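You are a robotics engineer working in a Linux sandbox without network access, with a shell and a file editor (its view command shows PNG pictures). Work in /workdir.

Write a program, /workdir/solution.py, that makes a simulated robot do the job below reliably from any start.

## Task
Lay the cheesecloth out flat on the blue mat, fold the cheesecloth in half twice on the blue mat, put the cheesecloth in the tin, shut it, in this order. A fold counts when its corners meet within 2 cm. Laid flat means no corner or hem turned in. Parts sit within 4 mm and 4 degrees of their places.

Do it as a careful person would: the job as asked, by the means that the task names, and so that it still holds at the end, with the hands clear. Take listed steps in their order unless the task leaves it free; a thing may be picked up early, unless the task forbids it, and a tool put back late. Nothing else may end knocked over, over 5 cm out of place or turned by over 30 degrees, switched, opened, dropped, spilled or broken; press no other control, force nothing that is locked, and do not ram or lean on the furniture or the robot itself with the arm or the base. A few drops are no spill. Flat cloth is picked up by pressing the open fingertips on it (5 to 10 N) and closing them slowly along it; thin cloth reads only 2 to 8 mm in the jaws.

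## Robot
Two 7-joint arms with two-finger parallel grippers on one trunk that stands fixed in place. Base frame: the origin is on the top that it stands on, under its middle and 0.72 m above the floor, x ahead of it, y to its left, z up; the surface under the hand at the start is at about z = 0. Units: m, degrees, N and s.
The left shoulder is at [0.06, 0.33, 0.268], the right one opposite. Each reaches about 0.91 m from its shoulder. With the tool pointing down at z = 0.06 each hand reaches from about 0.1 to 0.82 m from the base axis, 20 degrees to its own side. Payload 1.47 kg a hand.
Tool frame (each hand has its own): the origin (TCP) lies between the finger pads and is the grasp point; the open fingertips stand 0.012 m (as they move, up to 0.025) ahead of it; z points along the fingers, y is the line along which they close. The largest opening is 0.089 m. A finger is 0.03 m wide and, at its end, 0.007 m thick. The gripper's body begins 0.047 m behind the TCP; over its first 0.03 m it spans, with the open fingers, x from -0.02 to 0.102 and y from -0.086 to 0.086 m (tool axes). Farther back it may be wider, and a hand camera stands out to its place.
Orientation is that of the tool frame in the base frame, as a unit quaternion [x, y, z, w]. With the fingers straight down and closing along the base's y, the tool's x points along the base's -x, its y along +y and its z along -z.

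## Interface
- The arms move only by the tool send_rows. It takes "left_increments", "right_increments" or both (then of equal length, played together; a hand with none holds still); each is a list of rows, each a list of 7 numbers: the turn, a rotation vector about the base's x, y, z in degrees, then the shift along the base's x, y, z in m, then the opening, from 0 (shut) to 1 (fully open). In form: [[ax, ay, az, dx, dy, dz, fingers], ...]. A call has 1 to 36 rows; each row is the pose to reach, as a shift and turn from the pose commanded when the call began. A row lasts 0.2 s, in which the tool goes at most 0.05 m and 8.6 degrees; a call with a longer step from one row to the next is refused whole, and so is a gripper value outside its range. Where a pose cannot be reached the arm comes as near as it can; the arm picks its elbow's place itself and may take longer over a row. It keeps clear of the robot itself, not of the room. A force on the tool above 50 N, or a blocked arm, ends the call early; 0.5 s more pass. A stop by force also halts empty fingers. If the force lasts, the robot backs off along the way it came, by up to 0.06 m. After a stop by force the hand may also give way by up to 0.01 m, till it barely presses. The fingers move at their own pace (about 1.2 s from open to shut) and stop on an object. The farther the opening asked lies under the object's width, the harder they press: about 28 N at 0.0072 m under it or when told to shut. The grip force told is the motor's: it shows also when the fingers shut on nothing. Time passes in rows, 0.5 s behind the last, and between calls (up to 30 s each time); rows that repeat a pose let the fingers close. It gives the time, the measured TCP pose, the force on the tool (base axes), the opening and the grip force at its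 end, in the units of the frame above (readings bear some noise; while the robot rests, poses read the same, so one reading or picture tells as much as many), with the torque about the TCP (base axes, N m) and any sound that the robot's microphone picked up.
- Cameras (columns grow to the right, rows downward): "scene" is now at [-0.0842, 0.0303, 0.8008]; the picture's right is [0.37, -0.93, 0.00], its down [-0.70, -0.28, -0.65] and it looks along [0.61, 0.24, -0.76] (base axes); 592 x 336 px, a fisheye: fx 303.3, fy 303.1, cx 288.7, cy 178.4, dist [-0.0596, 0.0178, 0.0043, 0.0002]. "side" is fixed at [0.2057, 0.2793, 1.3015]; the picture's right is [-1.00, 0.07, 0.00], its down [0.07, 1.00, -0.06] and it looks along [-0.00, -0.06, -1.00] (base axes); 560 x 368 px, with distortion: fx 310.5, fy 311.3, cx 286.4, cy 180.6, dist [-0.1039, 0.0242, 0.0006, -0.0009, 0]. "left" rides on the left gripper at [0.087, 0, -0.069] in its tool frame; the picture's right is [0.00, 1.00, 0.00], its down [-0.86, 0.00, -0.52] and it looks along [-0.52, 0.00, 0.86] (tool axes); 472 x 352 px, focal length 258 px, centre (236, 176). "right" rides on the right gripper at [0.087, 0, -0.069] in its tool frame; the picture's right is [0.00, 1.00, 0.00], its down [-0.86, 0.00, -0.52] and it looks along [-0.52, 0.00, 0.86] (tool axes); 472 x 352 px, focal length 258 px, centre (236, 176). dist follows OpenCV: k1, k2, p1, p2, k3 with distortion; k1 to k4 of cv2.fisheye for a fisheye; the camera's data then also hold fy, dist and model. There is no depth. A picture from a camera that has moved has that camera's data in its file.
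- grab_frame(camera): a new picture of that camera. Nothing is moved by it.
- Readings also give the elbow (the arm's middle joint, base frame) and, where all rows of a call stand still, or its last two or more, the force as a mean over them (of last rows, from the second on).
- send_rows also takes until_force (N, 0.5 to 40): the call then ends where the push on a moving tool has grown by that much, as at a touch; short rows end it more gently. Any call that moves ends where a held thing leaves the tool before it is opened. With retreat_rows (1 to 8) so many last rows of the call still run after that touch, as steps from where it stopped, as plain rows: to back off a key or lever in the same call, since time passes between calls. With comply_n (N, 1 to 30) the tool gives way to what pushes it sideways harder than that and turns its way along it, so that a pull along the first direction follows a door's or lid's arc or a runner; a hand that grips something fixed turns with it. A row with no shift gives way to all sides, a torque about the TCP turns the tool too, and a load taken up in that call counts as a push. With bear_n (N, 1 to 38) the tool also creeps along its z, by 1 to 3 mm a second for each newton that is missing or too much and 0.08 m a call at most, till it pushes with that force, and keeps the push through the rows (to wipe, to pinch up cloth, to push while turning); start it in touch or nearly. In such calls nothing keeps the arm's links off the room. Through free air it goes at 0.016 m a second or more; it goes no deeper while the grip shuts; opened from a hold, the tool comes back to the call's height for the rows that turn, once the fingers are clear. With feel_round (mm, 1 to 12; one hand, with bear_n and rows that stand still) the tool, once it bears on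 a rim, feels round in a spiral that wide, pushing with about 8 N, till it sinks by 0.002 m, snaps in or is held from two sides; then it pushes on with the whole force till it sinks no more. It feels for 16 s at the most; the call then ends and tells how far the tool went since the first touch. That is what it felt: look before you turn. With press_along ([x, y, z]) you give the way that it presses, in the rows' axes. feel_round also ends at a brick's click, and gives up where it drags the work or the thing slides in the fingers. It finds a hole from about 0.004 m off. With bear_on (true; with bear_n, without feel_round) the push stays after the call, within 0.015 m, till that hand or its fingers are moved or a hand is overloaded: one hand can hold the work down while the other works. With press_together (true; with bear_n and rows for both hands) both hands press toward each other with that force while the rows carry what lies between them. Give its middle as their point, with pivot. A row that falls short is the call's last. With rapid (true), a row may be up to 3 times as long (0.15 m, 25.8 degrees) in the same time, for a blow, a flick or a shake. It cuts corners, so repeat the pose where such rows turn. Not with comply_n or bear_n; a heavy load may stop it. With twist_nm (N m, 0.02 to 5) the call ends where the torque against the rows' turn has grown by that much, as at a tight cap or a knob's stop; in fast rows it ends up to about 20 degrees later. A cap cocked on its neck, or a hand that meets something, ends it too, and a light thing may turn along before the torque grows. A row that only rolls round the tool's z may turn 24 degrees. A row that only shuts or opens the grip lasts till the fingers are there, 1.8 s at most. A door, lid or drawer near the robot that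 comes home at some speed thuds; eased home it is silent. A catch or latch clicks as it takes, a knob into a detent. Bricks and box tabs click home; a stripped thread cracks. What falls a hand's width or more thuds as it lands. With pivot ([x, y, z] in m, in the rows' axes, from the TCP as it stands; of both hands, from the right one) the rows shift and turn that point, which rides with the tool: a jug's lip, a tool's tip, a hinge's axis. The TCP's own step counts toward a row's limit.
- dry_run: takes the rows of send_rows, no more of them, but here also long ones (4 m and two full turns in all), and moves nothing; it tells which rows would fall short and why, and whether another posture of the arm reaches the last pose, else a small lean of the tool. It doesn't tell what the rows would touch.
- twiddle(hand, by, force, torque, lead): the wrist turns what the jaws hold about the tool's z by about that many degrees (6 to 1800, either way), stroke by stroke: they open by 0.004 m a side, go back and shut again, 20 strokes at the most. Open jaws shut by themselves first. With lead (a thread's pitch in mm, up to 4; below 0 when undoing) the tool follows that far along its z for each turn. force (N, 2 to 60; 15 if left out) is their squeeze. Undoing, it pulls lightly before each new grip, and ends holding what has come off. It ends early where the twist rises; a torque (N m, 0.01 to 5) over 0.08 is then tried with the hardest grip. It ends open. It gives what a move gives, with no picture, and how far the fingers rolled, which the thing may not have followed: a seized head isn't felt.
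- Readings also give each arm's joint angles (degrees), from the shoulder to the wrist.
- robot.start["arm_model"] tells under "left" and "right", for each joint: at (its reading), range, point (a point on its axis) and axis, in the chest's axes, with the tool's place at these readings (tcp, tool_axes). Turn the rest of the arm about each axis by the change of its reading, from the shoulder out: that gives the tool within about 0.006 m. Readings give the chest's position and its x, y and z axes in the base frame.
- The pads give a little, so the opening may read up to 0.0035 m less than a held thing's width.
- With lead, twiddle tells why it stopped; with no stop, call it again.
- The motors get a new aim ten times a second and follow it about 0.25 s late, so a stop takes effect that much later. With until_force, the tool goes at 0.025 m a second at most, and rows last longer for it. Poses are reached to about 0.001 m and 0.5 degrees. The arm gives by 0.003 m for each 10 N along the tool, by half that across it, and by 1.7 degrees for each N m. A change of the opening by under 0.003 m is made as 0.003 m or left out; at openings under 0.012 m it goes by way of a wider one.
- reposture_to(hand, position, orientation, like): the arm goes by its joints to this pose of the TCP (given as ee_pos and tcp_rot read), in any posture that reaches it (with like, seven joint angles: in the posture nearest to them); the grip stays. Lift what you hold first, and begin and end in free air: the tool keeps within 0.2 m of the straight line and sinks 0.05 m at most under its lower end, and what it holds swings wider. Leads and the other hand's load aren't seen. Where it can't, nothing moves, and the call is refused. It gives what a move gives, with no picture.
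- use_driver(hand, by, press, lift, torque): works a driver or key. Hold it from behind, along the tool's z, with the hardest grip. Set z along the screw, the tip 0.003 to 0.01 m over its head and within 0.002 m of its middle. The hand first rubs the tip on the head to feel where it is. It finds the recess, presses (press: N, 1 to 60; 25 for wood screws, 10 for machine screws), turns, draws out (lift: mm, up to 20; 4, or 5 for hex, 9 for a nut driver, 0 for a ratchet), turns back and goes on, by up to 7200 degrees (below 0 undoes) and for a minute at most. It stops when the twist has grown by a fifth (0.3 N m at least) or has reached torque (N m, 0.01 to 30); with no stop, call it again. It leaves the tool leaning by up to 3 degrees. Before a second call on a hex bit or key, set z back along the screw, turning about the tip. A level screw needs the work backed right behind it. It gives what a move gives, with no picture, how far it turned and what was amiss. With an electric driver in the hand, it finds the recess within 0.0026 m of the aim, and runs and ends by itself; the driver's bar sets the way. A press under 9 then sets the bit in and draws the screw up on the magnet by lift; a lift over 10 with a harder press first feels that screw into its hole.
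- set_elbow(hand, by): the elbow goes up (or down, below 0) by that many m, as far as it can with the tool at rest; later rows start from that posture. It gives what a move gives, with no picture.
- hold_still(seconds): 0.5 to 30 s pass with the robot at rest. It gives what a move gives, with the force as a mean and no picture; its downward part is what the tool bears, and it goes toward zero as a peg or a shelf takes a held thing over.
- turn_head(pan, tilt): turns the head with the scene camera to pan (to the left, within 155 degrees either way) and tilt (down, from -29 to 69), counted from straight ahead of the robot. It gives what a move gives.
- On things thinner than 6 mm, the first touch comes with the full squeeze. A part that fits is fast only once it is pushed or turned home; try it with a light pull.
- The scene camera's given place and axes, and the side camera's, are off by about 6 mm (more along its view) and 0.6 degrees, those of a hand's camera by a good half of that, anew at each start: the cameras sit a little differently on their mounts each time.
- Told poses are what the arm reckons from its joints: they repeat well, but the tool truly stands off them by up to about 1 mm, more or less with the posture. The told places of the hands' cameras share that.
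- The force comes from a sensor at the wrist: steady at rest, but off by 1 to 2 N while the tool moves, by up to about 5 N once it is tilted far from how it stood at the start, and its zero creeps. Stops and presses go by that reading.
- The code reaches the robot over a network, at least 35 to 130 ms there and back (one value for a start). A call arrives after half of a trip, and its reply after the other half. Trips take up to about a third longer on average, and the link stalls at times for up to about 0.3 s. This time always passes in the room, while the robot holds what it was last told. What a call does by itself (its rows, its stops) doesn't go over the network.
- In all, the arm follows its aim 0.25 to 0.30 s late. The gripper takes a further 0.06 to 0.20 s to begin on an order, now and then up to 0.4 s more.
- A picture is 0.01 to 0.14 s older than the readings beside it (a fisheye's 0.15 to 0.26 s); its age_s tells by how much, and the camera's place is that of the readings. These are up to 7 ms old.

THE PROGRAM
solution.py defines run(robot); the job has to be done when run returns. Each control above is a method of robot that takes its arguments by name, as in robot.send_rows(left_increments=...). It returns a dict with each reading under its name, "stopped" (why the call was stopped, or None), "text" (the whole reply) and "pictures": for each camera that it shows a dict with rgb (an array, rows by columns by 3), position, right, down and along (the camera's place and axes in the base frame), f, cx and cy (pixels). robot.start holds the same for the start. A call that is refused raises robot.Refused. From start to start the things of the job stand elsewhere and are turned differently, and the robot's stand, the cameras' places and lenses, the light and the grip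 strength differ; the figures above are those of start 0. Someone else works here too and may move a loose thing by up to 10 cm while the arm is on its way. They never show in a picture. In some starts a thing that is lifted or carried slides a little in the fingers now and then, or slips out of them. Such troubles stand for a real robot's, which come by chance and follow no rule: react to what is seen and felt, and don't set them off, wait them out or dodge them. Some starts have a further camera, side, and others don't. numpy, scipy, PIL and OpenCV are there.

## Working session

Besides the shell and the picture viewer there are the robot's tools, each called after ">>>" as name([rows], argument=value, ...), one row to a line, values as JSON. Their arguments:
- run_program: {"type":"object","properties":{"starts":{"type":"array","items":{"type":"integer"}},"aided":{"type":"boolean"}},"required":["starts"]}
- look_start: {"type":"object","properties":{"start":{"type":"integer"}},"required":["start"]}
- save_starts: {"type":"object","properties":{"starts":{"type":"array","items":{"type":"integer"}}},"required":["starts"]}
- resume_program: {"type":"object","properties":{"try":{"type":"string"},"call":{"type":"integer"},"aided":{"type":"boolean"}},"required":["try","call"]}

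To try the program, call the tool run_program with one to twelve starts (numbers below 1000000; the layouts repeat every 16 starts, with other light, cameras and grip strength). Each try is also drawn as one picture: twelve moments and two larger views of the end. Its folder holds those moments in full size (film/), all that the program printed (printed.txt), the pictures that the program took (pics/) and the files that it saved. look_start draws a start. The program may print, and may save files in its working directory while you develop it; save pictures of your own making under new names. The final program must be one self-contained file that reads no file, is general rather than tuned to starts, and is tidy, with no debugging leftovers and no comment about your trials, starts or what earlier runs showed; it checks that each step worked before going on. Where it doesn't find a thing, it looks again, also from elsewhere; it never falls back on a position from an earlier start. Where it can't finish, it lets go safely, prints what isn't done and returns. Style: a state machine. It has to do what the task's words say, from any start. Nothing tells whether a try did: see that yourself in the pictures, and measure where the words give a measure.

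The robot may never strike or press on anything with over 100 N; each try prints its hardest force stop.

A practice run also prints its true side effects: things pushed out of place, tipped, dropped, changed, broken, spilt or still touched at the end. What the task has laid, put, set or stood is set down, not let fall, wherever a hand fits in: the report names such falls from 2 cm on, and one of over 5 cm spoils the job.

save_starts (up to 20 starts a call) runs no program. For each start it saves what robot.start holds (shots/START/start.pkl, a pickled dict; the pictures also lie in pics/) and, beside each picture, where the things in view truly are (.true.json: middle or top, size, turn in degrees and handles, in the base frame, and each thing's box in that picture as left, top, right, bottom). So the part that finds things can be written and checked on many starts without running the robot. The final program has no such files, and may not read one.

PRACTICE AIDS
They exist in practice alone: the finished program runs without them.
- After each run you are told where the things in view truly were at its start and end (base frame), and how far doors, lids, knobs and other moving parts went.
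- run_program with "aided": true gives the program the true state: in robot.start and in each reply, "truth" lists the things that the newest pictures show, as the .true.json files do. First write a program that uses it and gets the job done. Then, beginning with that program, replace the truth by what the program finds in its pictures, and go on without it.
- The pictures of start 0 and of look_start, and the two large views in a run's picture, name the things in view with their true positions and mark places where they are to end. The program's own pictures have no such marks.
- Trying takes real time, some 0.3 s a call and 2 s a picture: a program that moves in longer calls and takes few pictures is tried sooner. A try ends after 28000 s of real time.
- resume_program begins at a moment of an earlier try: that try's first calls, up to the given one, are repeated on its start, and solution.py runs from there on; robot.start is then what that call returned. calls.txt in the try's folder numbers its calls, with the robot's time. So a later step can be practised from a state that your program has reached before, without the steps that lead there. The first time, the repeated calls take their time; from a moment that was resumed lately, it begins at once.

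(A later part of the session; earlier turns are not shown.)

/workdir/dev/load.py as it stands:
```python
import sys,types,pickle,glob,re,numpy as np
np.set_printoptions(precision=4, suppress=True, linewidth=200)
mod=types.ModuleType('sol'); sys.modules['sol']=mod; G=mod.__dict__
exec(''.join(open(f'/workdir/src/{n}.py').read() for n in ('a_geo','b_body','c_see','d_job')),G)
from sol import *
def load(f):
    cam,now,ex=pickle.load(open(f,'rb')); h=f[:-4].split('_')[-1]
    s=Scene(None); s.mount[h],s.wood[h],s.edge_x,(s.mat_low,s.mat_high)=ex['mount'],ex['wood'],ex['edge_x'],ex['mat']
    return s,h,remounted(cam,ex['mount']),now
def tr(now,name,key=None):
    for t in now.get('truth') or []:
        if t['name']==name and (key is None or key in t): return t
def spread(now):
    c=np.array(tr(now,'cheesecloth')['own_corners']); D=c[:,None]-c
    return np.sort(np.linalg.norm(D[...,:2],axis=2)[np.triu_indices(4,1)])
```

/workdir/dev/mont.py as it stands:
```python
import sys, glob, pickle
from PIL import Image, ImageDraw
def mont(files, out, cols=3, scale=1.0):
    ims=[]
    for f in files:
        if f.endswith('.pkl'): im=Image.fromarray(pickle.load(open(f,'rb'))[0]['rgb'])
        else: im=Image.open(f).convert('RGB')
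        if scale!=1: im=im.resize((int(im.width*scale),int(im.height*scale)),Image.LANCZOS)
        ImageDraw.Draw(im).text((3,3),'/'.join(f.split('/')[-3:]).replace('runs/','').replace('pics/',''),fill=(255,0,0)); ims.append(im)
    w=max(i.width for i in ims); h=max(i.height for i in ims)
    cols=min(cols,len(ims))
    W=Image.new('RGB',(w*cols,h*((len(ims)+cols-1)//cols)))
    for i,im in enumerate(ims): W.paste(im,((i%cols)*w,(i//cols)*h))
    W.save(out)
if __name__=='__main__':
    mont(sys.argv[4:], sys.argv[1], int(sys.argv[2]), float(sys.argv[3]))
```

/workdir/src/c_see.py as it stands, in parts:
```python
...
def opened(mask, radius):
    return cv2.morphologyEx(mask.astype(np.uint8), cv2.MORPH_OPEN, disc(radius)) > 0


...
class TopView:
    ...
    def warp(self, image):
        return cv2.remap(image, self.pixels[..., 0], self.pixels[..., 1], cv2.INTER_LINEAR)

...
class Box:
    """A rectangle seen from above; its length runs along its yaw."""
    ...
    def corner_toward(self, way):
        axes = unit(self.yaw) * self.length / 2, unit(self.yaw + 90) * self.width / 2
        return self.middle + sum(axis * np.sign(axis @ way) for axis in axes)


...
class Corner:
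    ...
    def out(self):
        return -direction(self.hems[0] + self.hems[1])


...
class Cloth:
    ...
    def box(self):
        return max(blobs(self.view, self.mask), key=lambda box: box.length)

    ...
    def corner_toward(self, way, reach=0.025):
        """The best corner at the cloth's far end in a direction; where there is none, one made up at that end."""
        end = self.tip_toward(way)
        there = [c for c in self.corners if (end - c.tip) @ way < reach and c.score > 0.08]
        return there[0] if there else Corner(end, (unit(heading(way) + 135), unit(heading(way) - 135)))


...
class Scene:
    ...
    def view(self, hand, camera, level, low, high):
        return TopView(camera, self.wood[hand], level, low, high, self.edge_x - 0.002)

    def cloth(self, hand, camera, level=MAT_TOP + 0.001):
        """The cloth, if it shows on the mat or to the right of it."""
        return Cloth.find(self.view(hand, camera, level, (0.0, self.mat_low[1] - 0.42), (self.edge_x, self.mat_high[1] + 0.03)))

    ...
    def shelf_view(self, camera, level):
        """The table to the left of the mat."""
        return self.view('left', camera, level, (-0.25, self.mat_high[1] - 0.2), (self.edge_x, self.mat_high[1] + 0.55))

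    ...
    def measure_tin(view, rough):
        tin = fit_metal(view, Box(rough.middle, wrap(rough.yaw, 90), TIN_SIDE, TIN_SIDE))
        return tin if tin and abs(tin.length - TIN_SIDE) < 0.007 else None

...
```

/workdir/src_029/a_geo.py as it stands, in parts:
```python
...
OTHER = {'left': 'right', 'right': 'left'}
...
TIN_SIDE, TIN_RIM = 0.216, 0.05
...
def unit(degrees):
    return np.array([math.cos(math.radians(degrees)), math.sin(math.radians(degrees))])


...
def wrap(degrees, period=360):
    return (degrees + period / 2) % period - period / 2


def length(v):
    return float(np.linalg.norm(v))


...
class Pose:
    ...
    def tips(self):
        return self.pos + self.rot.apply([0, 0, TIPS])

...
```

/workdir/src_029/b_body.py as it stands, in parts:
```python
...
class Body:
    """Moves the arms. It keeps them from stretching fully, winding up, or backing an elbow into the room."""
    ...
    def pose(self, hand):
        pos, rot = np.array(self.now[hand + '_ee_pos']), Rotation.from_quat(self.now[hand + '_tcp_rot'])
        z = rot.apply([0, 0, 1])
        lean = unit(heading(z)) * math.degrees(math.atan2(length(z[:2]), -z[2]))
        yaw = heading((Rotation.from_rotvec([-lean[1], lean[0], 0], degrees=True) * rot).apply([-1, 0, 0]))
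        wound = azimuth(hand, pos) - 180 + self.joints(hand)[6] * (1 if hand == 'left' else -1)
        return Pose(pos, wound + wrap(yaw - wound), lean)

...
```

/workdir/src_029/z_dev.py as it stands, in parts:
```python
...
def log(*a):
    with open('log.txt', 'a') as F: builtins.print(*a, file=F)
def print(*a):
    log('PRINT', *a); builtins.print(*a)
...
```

```bash
cd /workdir/dev; cat > t16.py <<'E'
from load import *
from PIL import Image
rows=[]
for f in sorted(glob.glob('/workdir/runs/0[23][0-4]_*/p*_assess_right.pkl')+glob.glob('/workdir/runs/018_*/p*_assess_right.pkl')):
    try: s,h,cam,now=load(f)
    except Exception as e: continue
    c=s.cloth(h,cam)
    if c is None: continue
    b=c.box()
    if c.area<0.075 or 'p020' in f and '156' in f or '156' in f and ('p021' in f or 'p022' in f): continue
    T=np.array(tr(now,'cheesecloth')['own_corners']); yaw=wrap(b.yaw,90); out=[]
    for t in (135,-135,-45,45):
        k=b.corner_toward(unit(yaw+t)); gap=np.linalg.norm(c.edge-k,axis=1).min(); i=np.linalg.norm(T[:,:2]-k,axis=1).argmin()
        out.append(f'{gap*1e3:2.0f}/{length(T[i,:2]-k)*1e3:2.0f}/z{T[i,2]*1e3:2.0f}')
    print(f[14:26],f[27:31],f'{b.length:.3f} {b.width:.3f} fill {c.area/b.length/b.width:.3f} yaw {yaw:4.1f}',*out,tr(now,'cheesecloth')['lies_open'],tr(now,'cheesecloth')['top_z'], 'margins',(np.r_[c.edge.min(0)-s.mat_low,s.mat_high-c.edge.max(0)]*1e3).round())
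E
python3 t16.py; R=../runs/034_start; python3 mont.py /tmp/m1.png 3 1.4 ${R}159/p014_assess_right.pkl ${R}152/p018_assess_right.pkl ${R}154/p012_assess_right.pkl
```

```text
018_start101 p013 0.300 0.297 fill 0.971 yaw -1.5  5/ 2/z 4 10/ 8/z 4  6/ 8/z 4  6/ 7/z 5 0.98 0.018 margins [61. 21. 15. 76.]
018_start101 p023 0.300 0.296 fill 0.964 yaw -1.3  5/ 4/z 4 28/49/z 4  5/ 6/z 4 15/27/z20 0.96 0.021 margins [60. 24. 17. 75.]
018_start101 p024 0.303 0.302 fill 0.961 yaw  4.0  8/ 7/z 4 19/44/z 4  9/ 9/z 4 15/27/z20 0.98 0.02 margins [37. -8. 25. 93.]
018_start101 p025 0.306 0.299 fill 0.955 yaw  5.2 10/ 6/z 4 24/46/z 5  3/ 7/z 4 15/25/z20 0.99 0.02 margins [ 23. -24.  36. 108.]
018_start101 p026 0.305 0.299 fill 0.958 yaw  5.1  9/ 5/z 4 23/45/z 5  5/ 8/z 4 14/26/z20 0.99 0.02 margins [ 23. -24.  37. 107.]
018_start101 p027 0.305 0.299 fill 0.957 yaw  5.0  9/ 6/z 4 24/45/z 5  3/ 7/z 4 14/26/z20 0.99 0.02 margins [ 23. -23.  36. 107.]
018_start101 p030 0.304 0.299 fill 0.950 yaw  8.0 26/42/z16  3/ 4/z 6 17/18/z 4  5/ 4/z 4 0.98 0.017 margins [41. 24. 22. 43.]
018_start101 p031 0.304 0.299 fill 0.951 yaw  7.8 25/42/z16  3/ 4/z 6 13/14/z 4  5/ 5/z 4 0.98 0.016 margins [41. 24. 21. 43.]
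018_start101 p032 0.304 0.300 fill 0.951 yaw  7.8 26/42/z16  4/ 4/z 6 13/15/z 4  4/ 5/z 4 0.98 0.016 margins [41. 24. 22. 43.]
018_start102 p014 0.299 0.297 fill 0.979 yaw -0.5  5/ 4/z 4  9/ 7/z 4  5/ 6/z11  7/ 6/z 4 0.98 0.017 margins [61. 28. 18. 74.]
018_start104 p012 0.299 0.298 fill 0.975 yaw  0.0  8/ 6/z 4  5/ 2/z 4  5/ 7/z11  6/ 6/z 4 0.98 0.011 margins [62. 29. 20. 71.]
018_start105 p012 0.297 0.297 fill 0.973 yaw -1.2  7/ 6/z 4 12/11/z 4  7/ 7/z 4  3/ 5/z10 0.96 0.018 margins [61. 28. 20. 71.]
018_start105 p013 0.300 0.299 fill 0.974 yaw -3.5  9/ 8/z 4  5/ 4/z 4  6/ 5/z 4  4/ 5/z10 0.99 0.016 margins [42. 20. 23. 70.]
018_start106 p012 0.299 0.297 fill 0.980 yaw  0.0  5/ 4/z 6  5/ 5/z 4  6/ 6/z11  6/ 4/z 5 0.98 0.011 margins [60. 28. 21. 74.]
018_start106 p023 0.304 0.297 fill 0.958 yaw  2.0 14/14/z 4  4/ 4/z 4 10/ 8/z 4  4/ 1/z 4 0.98 0.013 margins [62. 30. 21. 63.]
018_start107 p027 0.301 0.284 fill 0.890 yaw 10.0 32/35/z 4 17/25/z12 22/27/z20  8/ 8/z 7 0.85 0.029 margins [21. 42. 43. 31.]
018_start108 p012 0.301 0.299 fill 0.968 yaw -3.7  8/ 7/z 4  5/ 2/z 4  6/ 6/z 4  5/ 5/z 4 0.99 0.009 margins [ 92.  11. -25.  74.]
018_start108 p023 0.300 0.300 fill 0.941 yaw -11.6 12/14/z 4 11/22/z27 17/21/z15  6/ 7/z 1 0.95 0.027 margins [ 65.  -8. -27.  71.]
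018_start108 p024 0.300 0.299 fill 0.939 yaw -11.5 11/11/z 4 12/24/z27 17/20/z15  6/ 4/z 1 0.95 0.027 margins [ 65.  -8. -24.  72.]
018_start108 p025 0.300 0.300 fill 0.938 yaw -11.5 11/13/z 4 12/23/z27 17/20/z15  7/ 5/z 1 0.95 0.027 margins [ 65.  -8. -25.  71.]
018_start109 p012 0.299 0.297 fill 0.974 yaw -0.8  5/ 3/z 6 12/13/z 4  4/ 7/z10  6/ 6/z 6 0.98 0.017 margins [64. 27. 17. 73.]
018_start109 p013 0.302 0.297 fill 0.973 yaw -1.4  7/ 3/z 6  6/ 5/z 4  5/ 7/z10  6/ 6/z 6 1.0 0.01 margins [50. 22. 22. 75.]
018_start110 p013 0.298 0.295 fill 0.978 yaw -0.6  5/ 4/z 6  7/ 4/z 4  6/ 5/z 4  6/ 5/z 6 0.98 0.013 margins [62. 27. 19. 75.]
018_start111 p012 0.298 0.296 fill 0.983 yaw  0.0  4/ 4/z 4  3/ 2/z 4  6/ 3/z 4  6/ 3/z 4 0.98 0.01 margins [58. 33. 24. 71.]
018_start111 p030 0.300 0.297 fill 0.975 yaw  0.8  9/10/z 4 13/26/z18  6/ 3/z 4  9/11/z14 0.98 0.018 margins [47. 13. 31. 88.]
018_start111 p031 0.300 0.296 fill 0.977 yaw  1.0  8/ 8/z 4 13/25/z18  6/ 3/z 4  9/10/z14 0.98 0.018 margins [47. 13. 31. 89.]
018_start111 p032 0.301 0.299 fill 0.971 yaw  2.1 10/ 9/z 4 11/26/z13 10/ 8/z 4  9/12/z14 0.99 0.014 margins [40. -5. 34. 95.]
018_start111 p033 0.301 0.298 fill 0.970 yaw  2.2 10/ 8/z 4 12/27/z13 11/ 9/z 4  9/11/z14 0.99 0.014 margins [40. -5. 35. 96.]
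018_start111 p034 0.300 0.299 fill 0.970 yaw  1.6 16/ 9/z 4 10/25/z14  8/ 6/z 4  9/11/z14 0.98 0.014 margins [ 36. -10.  44. 104.]
018_start111 p035 0.299 0.299 fill 0.972 yaw  1.6 15/ 9/z 4  9/25/z14  8/ 7/z 4  9/11/z14 0.98 0.014 margins [ 36. -10.  44. 104.]
018_start111 p036 0.300 0.300 fill 0.969 yaw  1.6 16/ 9/z 4 11/25/z14  8/ 7/z 4  8/11/z14 0.98 0.014 margins [ 36. -11.  43. 104.]
018_start111 p037 0.301 0.299 fill 0.968 yaw  1.9 16/10/z 4 10/25/z14  7/ 6/z 4  8/12/z14 0.98 0.014 margins [ 36. -10.  43. 103.]
018_start111 p040 0.299 0.297 fill 0.953 yaw  0.4 18/25/z12  3/ 3/z 4 27/36/z15  2/ 2/z 4 0.97 0.015 margins [43. 24. 40. 75.]
018_start111 p041 0.300 0.297 fill 0.953 yaw  0.2 18/25/z12  3/ 3/z 4 26/36/z15  2/ 1/z 4 0.97 0.015 margins [44. 24. 39. 75.]
018_start112 p013 0.300 0.298 fill 0.972 yaw -0.8  7/ 5/z 7 14/25/z 4  4/ 3/z 4  7/ 6/z 4 0.98 0.013 margins [62. 31. 17. 71.]
018_start112 p014 0.302 0.300 fill 0.966 yaw  1.3  8/ 6/z 7 15/25/z 4  7/ 7/z 4  6/ 4/z 4 1.0 0.011 margins [57. 18. 21. 76.]
018_start112 p015 0.303 0.300 fill 0.962 yaw  3.1  8/ 6/z 7 15/25/z 4  7/ 6/z 4  6/ 3/z 4 1.0 0.011 margins [48.  5. 23. 81.]
018_start113 p014 0.301 0.299 fill 0.968 yaw -3.5  9/10/z 9  4/ 3/z 4  5/ 7/z10  8/ 6/z 1 0.99 0.011 margins [ 90.  13. -21.  76.]
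020_start113 p014 0.300 0.300 fill 0.966 yaw -3.4 10/ 9/z 5  7/ 6/z 4  4/ 1/z 2  4/ 7/z12 0.99 0.013 margins [ 97.  18. -30.  74.]
020_start113 p015 0.301 0.300 fill 0.964 yaw -3.6 10/ 9/z 5  7/ 6/z 4  5/ 2/z 2  5/ 7/z12 0.99 0.013 margins [ 97.  17. -30.  74.]
020_start113 p016 0.300 0.298 fill 0.970 yaw -3.4  8/ 7/z 5  7/ 6/z 4  4/ 1/z 2  4/ 5/z12 0.99 0.013 margins [ 97.  19. -29.  74.]
020_start113 p017 0.300 0.299 fill 0.966 yaw -3.4 10/ 9/z 5  7/ 6/z 4  4/ 1/z 2  4/ 7/z12 0.99 0.013 margins [ 97.  19. -30.  74.]
020_start113 p020 0.302 0.300 fill 0.957 yaw -1.9 12/12/z 9  5/ 4/z 5 15/20/z13  6/ 3/z 1 0.99 0.013 margins [ 99.  24. -27.  75.]
020_start113 p021 0.302 0.301 fill 0.953 yaw -1.9 13/13/z 9  4/ 4/z 5 16/20/z13  7/ 4/z 1 0.99 0.013 margins [ 99.  24. -27.  75.]
020_start114 p012 0.302 0.301 fill 0.973 yaw  0.7  9/ 8/z 5  4/ 3/z 4  7/ 5/z 4  5/ 5/z 4 1.0 0.011 margins [60. 24. 16. 72.]
020_start116 p012 0.303 0.298 fill 0.976 yaw  0.2  5/ 4/z 5  3/ 3/z 4  8/ 7/z 4  9/ 8/z 4 1.0 0.01 margins [63. 27. 13. 73.]
020_start116 p027 0.302 0.299 fill 0.976 yaw  0.7  2/ 3/z 8  4/ 4/z 4  7/ 6/z 4 14/21/z11 1.0 0.011 margins [61. 26. 15. 73.]
020_start118 p013 0.300 0.295 fill 0.979 yaw -0.2  3/ 1/z 5  3/ 0/z 4  5/ 4/z 6  6/ 5/z 4 1.0 0.011 margins [63. 34. 16. 71.]
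020_start125 p012 0.301 0.295 fill 0.979 yaw -0.2  5/ 2/z 5  5/ 4/z 4  5/ 4/z 6  6/ 5/z 4 1.0 0.01 margins [65. 29. 14. 74.]
020_start126 p012 0.302 0.296 fill 0.979 yaw -1.4  4/ 4/z 6  6/ 6/z 4  5/ 4/z 6  6/ 4/z 4 0.98 0.011 margins [61. 27. 11. 71.]
021_start114 p012 0.303 0.297 fill 0.980 yaw  0.2  7/ 6/z 4  4/ 3/z 4  6/ 6/z 4  7/ 6/z 4 1.0 0.01 margins [63. 30. 14. 71.]
021_start116 p012 0.302 0.300 fill 0.975 yaw  0.0  6/ 5/z 5  4/ 3/z 4  8/ 7/z 4  6/ 5/z 5 0.99 0.009 margins [64. 27. 13. 72.]
021_start118 p013 0.298 0.298 fill 0.980 yaw  0.6  8/ 6/z 4  3/ 2/z 4  3/ 2/z 4  6/ 4/z 4 1.0 0.009 margins [64. 25. 18. 75.]
021_start119 p014 0.302 0.298 fill 0.977 yaw  0.5  7/ 7/z 4  6/ 6/z 4  4/ 3/z 4  4/ 4/z 4 1.0 0.012 margins [59. 34. 16. 64.]
021_start126 p012 0.301 0.299 fill 0.972 yaw  1.2  8/ 7/z 4  3/ 4/z 4  6/ 5/z 8  6/ 5/z 4 0.99 0.01 margins [58. 33. 18. 63.]
030_start142 p012 0.299 0.297 fill 0.981 yaw  0.0  6/ 6/z 7  3/ 1/z 4  4/ 3/z 5  6/ 5/z 4 0.99 0.01 margins [63. 30. 18. 72.]
030_start143 p013 0.300 0.297 fill 0.974 yaw -0.5  3/ 4/z 9  8/ 7/z 5  4/ 4/z10  6/ 4/z 4 1.0 0.012 margins [62. 27. 15. 74.]
030_start144 p012 0.301 0.298 fill 0.978 yaw  0.7  7/ 6/z 4  3/ 1/z 4  7/ 5/z 4  6/ 6/z 4 1.0 0.01 margins [63. 30. 16. 68.]
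030_start146 p014 0.303 0.299 fill 0.974 yaw  0.2  7/ 6/z 4  5/ 6/z 4  4/ 3/z 4  5/ 3/z 5 0.99 0.011 margins [65. 28. 12. 71.]
030_start148 p012 0.300 0.299 fill 0.978 yaw -0.2  7/ 5/z 4  4/ 3/z 4  5/ 3/z 4 11/15/z14 1.0 0.014 margins [64. 27. 16. 74.]
034_start150 p013 0.299 0.295 fill 0.979 yaw -0.2  7/ 5/z 4  3/ 3/z 4  4/ 3/z 4  4/ 2/z 6 1.0 0.012 margins [65. 32. 16. 73.]
034_start151 p013 0.302 0.297 fill 0.975 yaw  0.9  7/ 6/z 6  4/ 3/z 4  7/ 6/z 5  5/ 4/z 4 1.0 0.01 margins [63. 28. 14. 72.]
034_start152 p012 0.300 0.298 fill 0.975 yaw  0.4  8/ 6/z 5  3/ 3/z 4  6/ 6/z 9  5/ 2/z 5 0.99 0.01 margins [61. 24. 18. 76.]
034_start152 p018 0.301 0.297 fill 0.965 yaw  2.8  9/ 9/z 7  9/ 9/z 4  6/ 4/z 7  6/ 3/z 4 0.98 0.015 margins [63. 36.  7. 59.]
034_start153 p012 0.300 0.299 fill 0.969 yaw  1.0  7/ 6/z 5  4/ 3/z 4  6/ 6/z 9  7/ 5/z 4 1.0 0.009 margins [61. 27. 17. 69.]
034_start154 p012 0.302 0.300 fill 0.972 yaw -0.3  5/ 6/z 6  6/ 5/z 4  9/12/z12  5/ 6/z 4 0.98 0.012 margins [65. 29. 12. 71.]
034_start155 p015 0.302 0.296 fill 0.969 yaw  0.5  7/ 4/z 6  7/ 7/z 4  5/ 5/z 6 12/11/z 4 0.99 0.015 margins [64. 31. 13. 71.]
034_start156 p019 0.300 0.299 fill 0.964 yaw -2.5  6/ 5/z 6 24/46/z 6  8/ 9/z 7  6/ 3/z 1 0.98 0.012 margins [104.   6. -31.  87.]
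034_start157 p012 0.302 0.296 fill 0.974 yaw -1.2  6/ 4/z 4  7/ 5/z 4  4/ 4/z 6  6/ 6/z 4 1.0 0.013 margins [59. 27. 13. 72.]
034_start158 p012 0.301 0.298 fill 0.977 yaw -0.5  6/ 5/z 5  4/ 3/z 4  6/ 5/z 5  5/ 5/z 4 1.0 0.009 margins [64. 28. 13. 74.]
034_start159 p014 0.299 0.297 fill 0.955 yaw -1.6  5/ 4/z 7 24/23/z 4  6/ 6/z 8  4/ 3/z 7 0.96 0.017 margins [63. 11. 20. 88.]
034_start162 p014 0.301 0.296 fill 0.979 yaw  0.7  5/ 3/z 4  7/ 5/z 4  7/ 6/z 7  4/ 2/z 6 1.0 0.013 margins [61. 34. 16. 68.]
034_start163 p012 0.302 0.296 fill 0.975 yaw  0.6  5/ 6/z 7  8/ 8/z 4  4/ 2/z 4  6/ 4/z 4 0.99 0.012 margins [58. 32. 19. 70.]
```

View /tmp/m1.png

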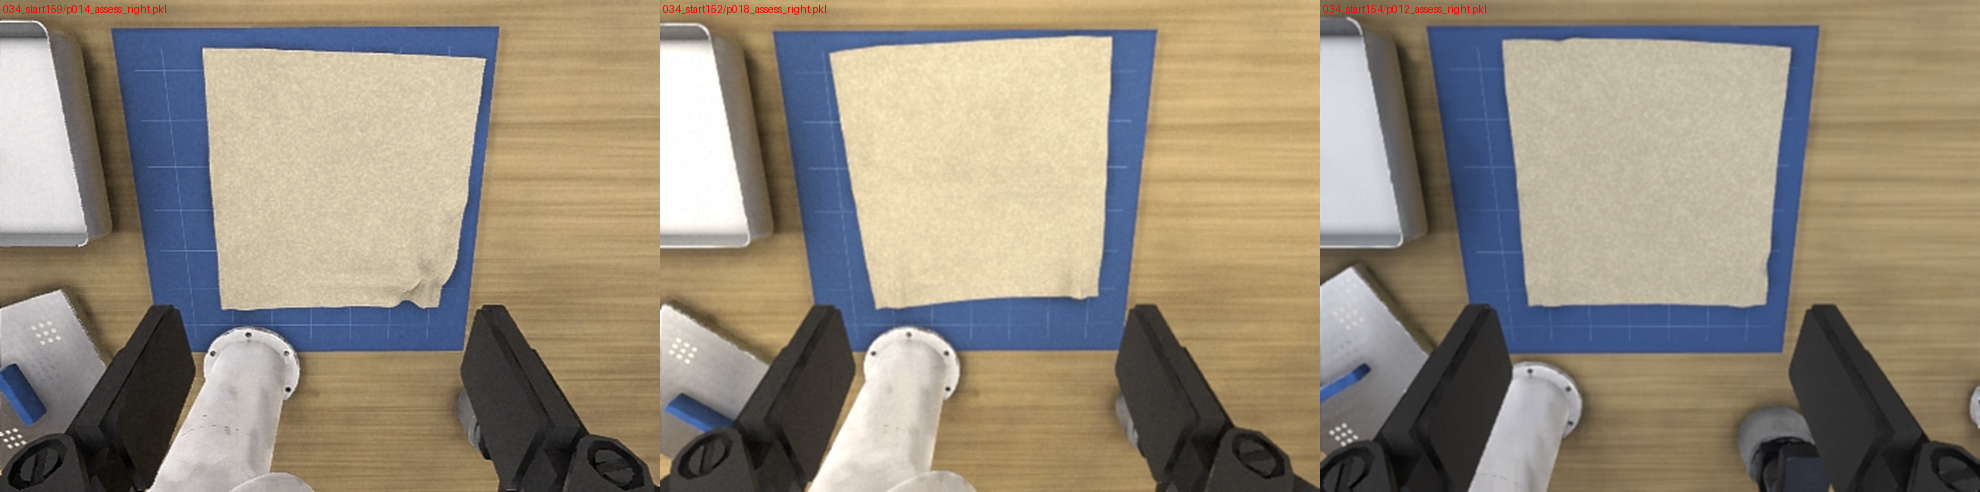

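```bash
cd /workdir/dev; cat > t17.py <<'E'
from load import *
from PIL import Image, ImageDraw
items=[]
for d in sorted(glob.glob('/workdir/runs/03[04]_*')+glob.glob('/workdir/runs/02[01]_*')):
    L=open(d+'/log.txt').read().split('\n'); pic=None; k=0
    for l in L:
        if '== take_heap' in l: k=0
        m=re.match(r'[\d.]+ pic (\d+) take_trailing_corner',l)
        if m: pic=int(m[1])
        if l.startswith('     span') and pic:
            f=glob.glob(f'{d}/p{pic:03d}_*.pkl')[0]; items.append((f,float(l.split()[1]),k)); pic=None; k+=1
seen=set(); ims={'left':[],'right':[]}
for f,sp,k in items:
    s,h,cam,now=load(f); o=OTHER[h]; p=np.array(now[o+'_ee_pos'])
    lo=p[:2]+([-0.15,-0.05] if o=='right' else [-0.15,-0.42]); v=s.view(h,cam,0.004,lo,lo+[0.3,0.47])
    im=Image.fromarray(v.warp(cam['rgb'])[::-1,::-1].copy()).resize((313,200)); D=ImageDraw.Draw(im)
    D.text((3,3),f'{f[14:17]}/{f[23:26]} #{k} span {sp}',fill=(255,0,0) if sp<0.342 else (0,255,0)); ims[o].append((sp,im))
al=[i for _,i in sorted(ims['right'],key=lambda x:x[0])]; al+=[al[0].point(lambda x:0)]*(-len(al)%6); al+=[i for _,i in sorted(ims['left'],key=lambda x:x[0])]
W=Image.new('RGB',(313*6,200*((len(al)+5)//6)))
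for i,im in enumerate(al): W.paste(im,(i%6*313,i//6*200))
W.save('/tmp/m1.png'); print(len(ims['right']),len(ims['left']))
E
python3 t17.py
```

```text
43 18
```

View /tmp/m1.png

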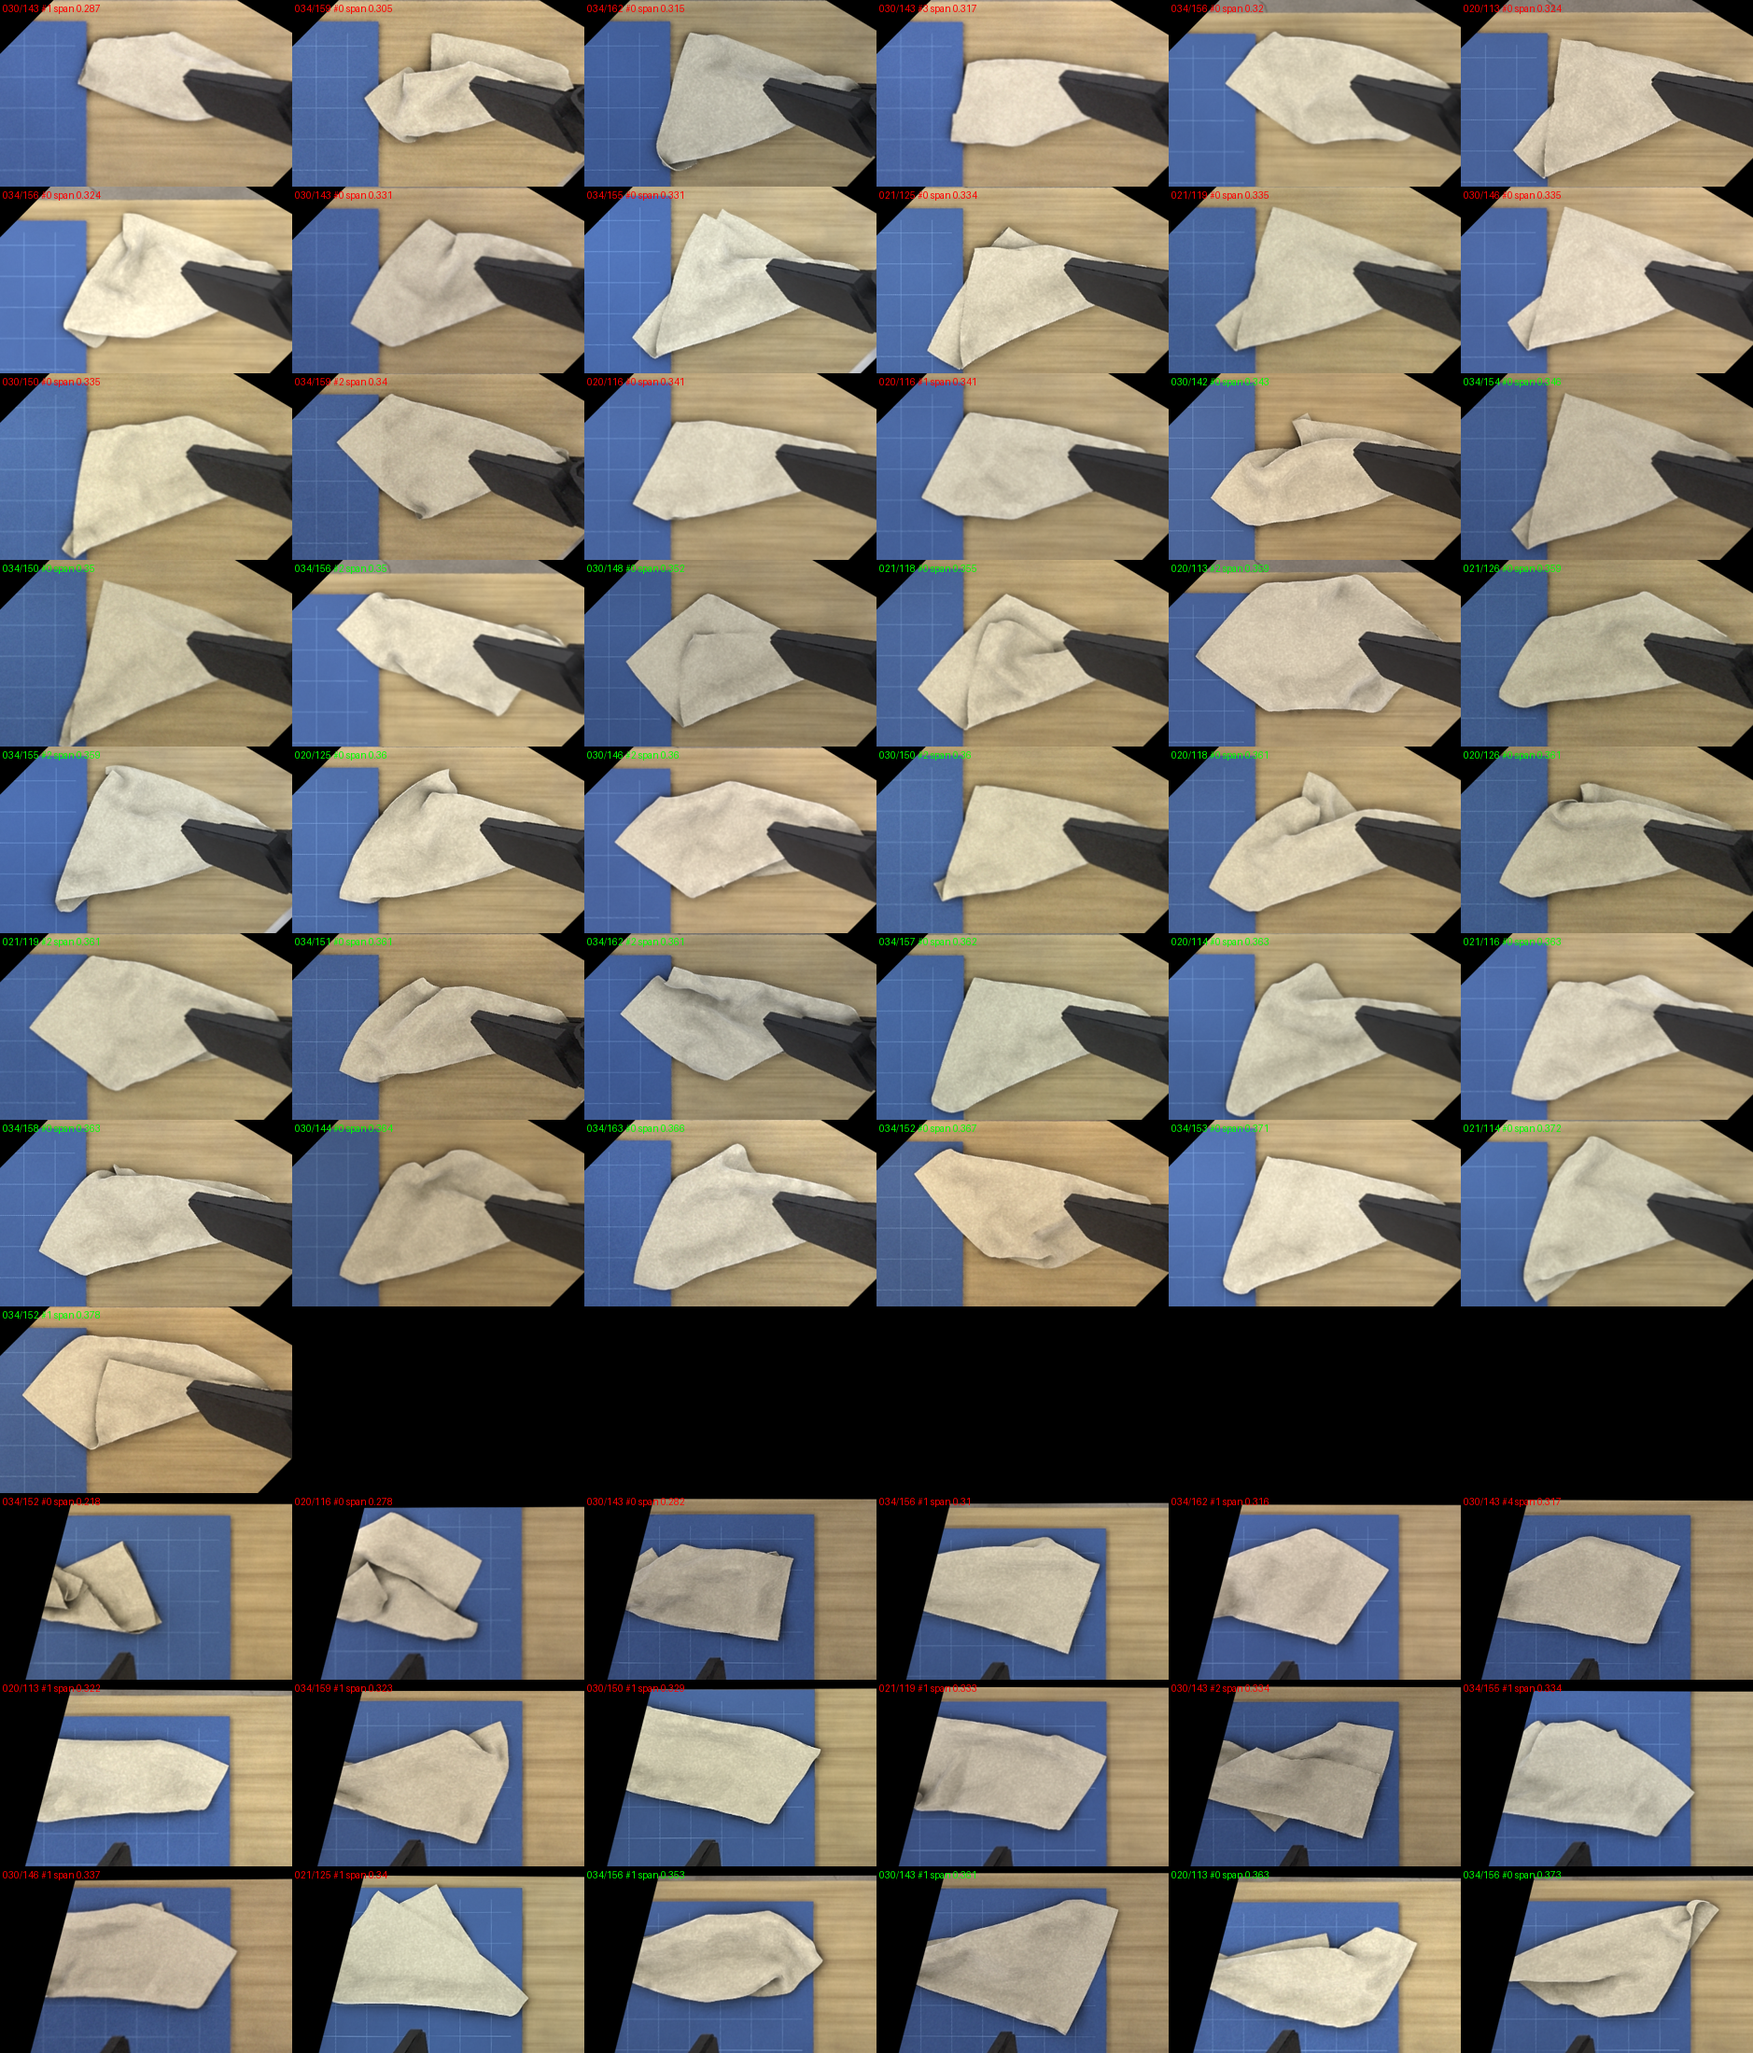

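```bash
cd /workdir; sed -n 59,68p runs/034_start152/moves.txt | cut -c1-420; cat runs/034_start152/printed.txt | head; cd dev; cat > t18.py <<'E'
from load import *
# tin from the hanging pose
for f in sorted(glob.glob('/workdir/runs/030_*/p*_stow_left.pkl')+glob.glob('/workdir/runs/034_*/p*_hang_left.pkl')):
    s,h,cam,now=load(f)
    if now['left_ee_pos'][2]<0.2 or now['left_finger_gap']>0.02: continue
    t=tr(now,'tin','centre'); m=np.array(t['centre'][:2]) if t else (s.mat_low+s.mat_high)/2+[0.077,0.34]
    print(f[14:],np.round(now['left_ee_pos'],2),m,s.measure_tin(s.shelf_view(cam,TIN_RIM),Box(m,0,.2,.2)))
# layers left behind
for d in sorted(glob.glob('/workdir/runs/03[04]_*')):
    F=sorted(glob.glob(d+'/p*_stow_left.pkl')+glob.glob(d+'/p*_fold_twice_left.pkl'))
    for f in F:
        s,h,cam,now=load(f); b=Body.__new__(Body); b.now=now; p=b.pose('left')
        if not (0.045<p.tips[2]<0.06 and now['left_finger_gap']<0.02): continue
        out=-unit(p.yaw+90) if 'stow' in f else unit(p.yaw+90)
        if 'stow' in f and out[0]<0: out=-out
        if 'fold' in f and out[1]>0: out=-out
        place=p.tips[:2]+0.04*out
        v=s.view(h,cam,0.004,place-0.07,place+0.07); m=opened((v.blue>0.1)&(v.blue<0.3)&v.seen,3)
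        along=(v.x-place[0])*out[0]+(v.y-place[1])*out[1]; side=(v.x-place[0])*out[1]-(v.y-place[1])*out[0]
        c=np.array(tr(now,'cheesecloth')['own_corners'])
        print(f[14:],(c[:,2]*1e3).round(),[int((m&(along>a)&(along<0.04)&(abs(side)<0.03)).sum()) for a in (-0.015,-0.005,0.005)],int((v.seen&(along>0)&(along<0.04)&(abs(side)<0.03)).sum()))
E
python3 t18.py
```

```text
134.1 +2.9 reposture_to reposture<go<park<fold_once | r [ 0.3995 -0.4208  0.1997] -180 [-0. -0.] g88.8 J[-14, -23, -1, 140, 0, 63, -15] F[0.2, 0.1, 0.0]
136.5 +2.4 reposture_to reposture<hover<pinch<fold_once | r [0.2985 0.0915 0.0967] -89 [-0. -0.] g88.8 J[58, 11, 2, 122, 0, 47, -30] F[0.3, 0.1, -0.1]
138.8 +2.3 send_rows move<hover<pinch<fold_once | l [0.2958 0.3473 0.0581] -90 [-0. -5.] g40.4 J[-25, -34, 22, 172, 24, 44, 65] F[-0.2, 0.5, 0.0] | r [0.2982 0.0913 0.0573] -90 [0. 0.] g40.4 J[58, 15, 2, 125, -1, 41, -29] F[0.2, 0.0, 0.0]
140.1 +1.3 send_rows move<pinch<fold_once | l [0.2959 0.3476 0.0088] -89 [ 0. -5.] g40.4 J[-24, -20, 23, 174, 29, 27, 62] F[0.4, 0.3, 0.1] | r [0.2978 0.0906 0.0065] -90 [-0.  0.] g40.4 J[58, 21, 3, 126, -2, 33, -29] F[0.3, 0.1, 0.0]
148.9 +8.8 send_rows rub<pinch<fold_once | l [0.2976 0.3471 0.0054] -90 [ 0. -5.] g2.7 J[-24, -18, 23, 174, 29, 26, 62] F[-1.1, -2.0, 14.3] | r [0.2987 0.0931 0.0044] -90 [-0.  0.] g3.2 J[57, 22, 3, 125, -2, 33, -29] F[-0.5, 0.3, 6.4]
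149.8 +0.9 send_rows move<pinch<fold_once | l [0.294  0.3473 0.0306] -90 [-0. -5.] g2.7 J[-24, -28, 22, 174, 26, 36, 64] F[-0.2, 0.1, -0.2] | r [0.2975 0.0888 0.0269] -90 [-0.  0.] g2.7 J[57, 18, 3, 126, -2, 36, -29] F[0.2, 0.1, -0.1]
151.7 +1.9 send_rows move<carry<fold_once | l [0.301  0.3594 0.1601] -90 [-15.  -0.] g2.7 J[-32, -32, 24, 149, 10, 75, 74] F[0.6, -3.2, -0.3] | r [0.3002 0.0938 0.1621] -90 [0. 0.] g2.7 J[56, 6, 5, 117, -1, 57, -29] F[0.1, 3.1, -0.1]
153.1 +1.4 send_rows move<stretch<fold_once | l [0.301  0.3852 0.16  ] -90 [-15.  -0.] g2.7 J[-34, -30, 21, 149, 7, 74, 71] F[0.4, 0.3, -0.4] | r [0.3002 0.0684 0.1605] -90 [0. 0.] g0.0 J[55, 2, 4, 122, 0, 56, -31] F[0.3, 0.2, 0.4] stopped in row 5 (right hand): the held thing left the tool; the commanded pose is now the measured one
155.3 +2.2 reposture_to reposture<go<park<free_hands<recover | r [ 0.3996 -0.4207  0.2   ] -180 [0. 0.] g0.0 J[-14, -23, -1, 140, 0, 63, -14] F[0.4, -0.1, 0.2]
157.4 +2.1 send_rows set_grips<go<park<free_hands<recover | r [ 0.4004 -0.4203  0.1998] -180 [-0. -0.] g88.4 J[-14, -23, -1, 140, 0, 63, -14] F[0.2, 0.2, -0.1]
fold_once: the right hand holds no cloth
assess: the cloth does not lie as it should
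check_stowed: the packet does not lie folded in the tin
Not done: lay the cloth out flat, fold it once, fold it again, put it in the tin, shut the tin
['give_up'] 1403
030_start142/p027_stow_left.pkl [0.34 0.42 0.28] [0.402 0.49 ] Box(middle=array([0.4034, 0.4883]), yaw=np.float64(-0.11488664668029283), length=np.float64(0.2197199907703902), width=np.float64(0.2197199907703902), top=0.0)
030_start144/p021_stow_left.pkl [0.33 0.47 0.28] [0.402 0.54 ] Box(middle=array([0.4011, 0.5404]), yaw=np.float64(0.0338138887849514), length=np.float64(0.21981724088978424), width=np.float64(0.21981724088978424), top=0.0)
030_start146/p029_stow_left.pkl [0.28 0.52 0.28] [0.352 0.59 ] Box(middle=array([0.3508, 0.5896]), yaw=np.float64(-0.049264966521781424), length=np.float64(0.21802331047866363), width=np.float64(0.21802331047866363), top=0.0)
030_start148/p027_stow_left.pkl [0.33 0.52 0.28] [0.402 0.59 ] Box(middle=array([0.4016, 0.5906]), yaw=np.float64(0.013132130459643461), length=np.float64(0.21858585336090813), width=np.float64(0.21858585336090813), top=0.0)
034_start150/p028_hang_left.pkl [0.34 0.48 0.29] [0.402 0.54 ] None
034_start151/p022_hang_left.pkl [0.29 0.53 0.28] [0.352 0.59 ] None
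034_start152/p029_hang_left.pkl [0.29 0.53 0.28] [0.352 0.59 ] None
034_start153/p025_hang_left.pkl [0.34 0.48 0.29] [0.402 0.54 ] None
034_start154/p023_hang_left.pkl [0.34 0.48 0.28] [0.402 0.54 ] None
034_start155/p024_hang_left.pkl [0.34 0.48 0.28] [0.402 0.54 ] Box(middle=array([0.4005, 0.5391]), yaw=np.float64(-0.41575799855841855), length=np.float64(0.21603078006423615), width=np.float64(0.21603078006423615), top=0.0)
034_start157/p025_hang_left.pkl [0.29 0.43 0.28] [0.352 0.49 ] None
034_start158/p027_hang_left.pkl [0.34 0.43 0.28] [0.402 0.49 ] None
034_start159/p027_hang_left.pkl [0.29 0.53 0.29] [0.352 0.59 ] None
034_start162/p029_hang_left.pkl [0.29 0.53 0.29] [0.352 0.59 ] None
034_start163/p025_hang_left.pkl [0.29 0.53 0.28] [0.352 0.59 ] None
030_start142/p015_fold_twice_left.pkl [ 4.  6. 76. 49.] [0, 0, 0] 2400
030_start142/p020_stow_left.pkl [ 4. 55. 60. 81.] [2447, 1847, 1248] 2399
030_start142/p026_stow_left.pkl [57. 60. 66. 87.] [0, 0, 0] 2401
030_start143/p016_fold_twice_left.pkl [ 4.  6. 80. 53.] [0, 0, 0] 2400
030_start144/p015_fold_twice_left.pkl [ 4.  4. 55. 49.] [0, 0, 0] 2401
030_start144/p020_stow_left.pkl [53. 53. 81. 84.] [0, 0, 0] 2400
030_start146/p017_fold_twice_left.pkl [ 5.  7. 54. 55.] [0, 0, 0] 2400
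030_start146/p022_stow_left.pkl [12. 65. 84. 83.] [2119, 1524, 887] 2402
030_start146/p028_stow_left.pkl [59. 65. 85. 86.] [0, 0, 0] 2402
030_start148/p015_fold_twice_left.pkl [ 4. 16. 55. 48.] [0, 0, 0] 2400
030_start148/p020_stow_left.pkl [ 4. 64. 81. 84.] [2256, 1656, 1053] 2399
030_start148/p026_stow_left.pkl [53. 64. 86. 90.] [0, 0, 0] 2400
034_start150/p016_fold_twice_left.pkl [ 4.  5. 57. 50.] [0, 0, 0] 2400
034_start150/p023_stow_left.pkl [ 5. 59. 63. 73.] [1433, 838, 295] 2402
034_start150/p027_stow_left.pkl [56. 69. 77. 81.] [0, 0, 0] 2402
034_start151/p021_stow_left.pkl [53. 56. 58. 85.] [0, 0, 0] 2407
034_start152/p021_fold_twice_left.pkl [ 4.  4. 56. 49.] [0, 0, 0] 2400
034_start152/p028_stow_left.pkl [ 4. 54. 69. 76.] [1590, 991, 437] 2400
034_start153/p020_stow_left.pkl [ 4. 47. 59. 84.] [1866, 1266, 684] 2401
034_start153/p024_stow_left.pkl [55. 47. 58. 85.] [0, 0, 0] 2400
034_start154/p015_fold_twice_left.pkl [ 4.  4. 77. 52.] [0, 0, 0] 2401
034_start154/p022_stow_left.pkl [54. 53. 59. 83.] [0, 0, 0] 2400
034_start155/p023_stow_left.pkl [53. 54. 65. 73.] [0, 0, 0] 2400
034_start157/p020_stow_left.pkl [ 4. 53. 77. 81.] [2111, 1509, 912] 2400
034_start157/p024_stow_left.pkl [56. 62. 87. 93.] [0, 0, 0] 2402
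034_start158/p015_fold_twice_left.pkl [ 4.  5. 69. 48.] [0, 0, 0] 2400
034_start158/p022_stow_left.pkl [ 4. 54. 67. 10.] [1971, 1373, 770] 2400
034_start158/p026_stow_left.pkl [53. 57. 62.  8.] [0, 0, 0] 2402
034_start159/p022_stow_left.pkl [ 4. 51. 65. 16.] [1767, 1165, 580] 2396
034_start159/p026_stow_left.pkl [45. 54. 78. 16.] [0, 0, 0] 2402
034_start162/p017_fold_twice_left.pkl [ 4.  7. 56. 56.] [0, 0, 0] 2400
034_start162/p024_stow_left.pkl [ 7. 60. 64. 75.] [1406, 810, 317] 2402
034_start162/p028_stow_left.pkl [57. 56. 76. 80.] [0, 0, 0] 2399
034_start163/p020_stow_left.pkl [ 4. 53. 75. 84.] [1950, 1350, 749] 2400
034_start163/p024_stow_left.pkl [52. 54. 83. 90.] [0, 0, 0] 2403
```

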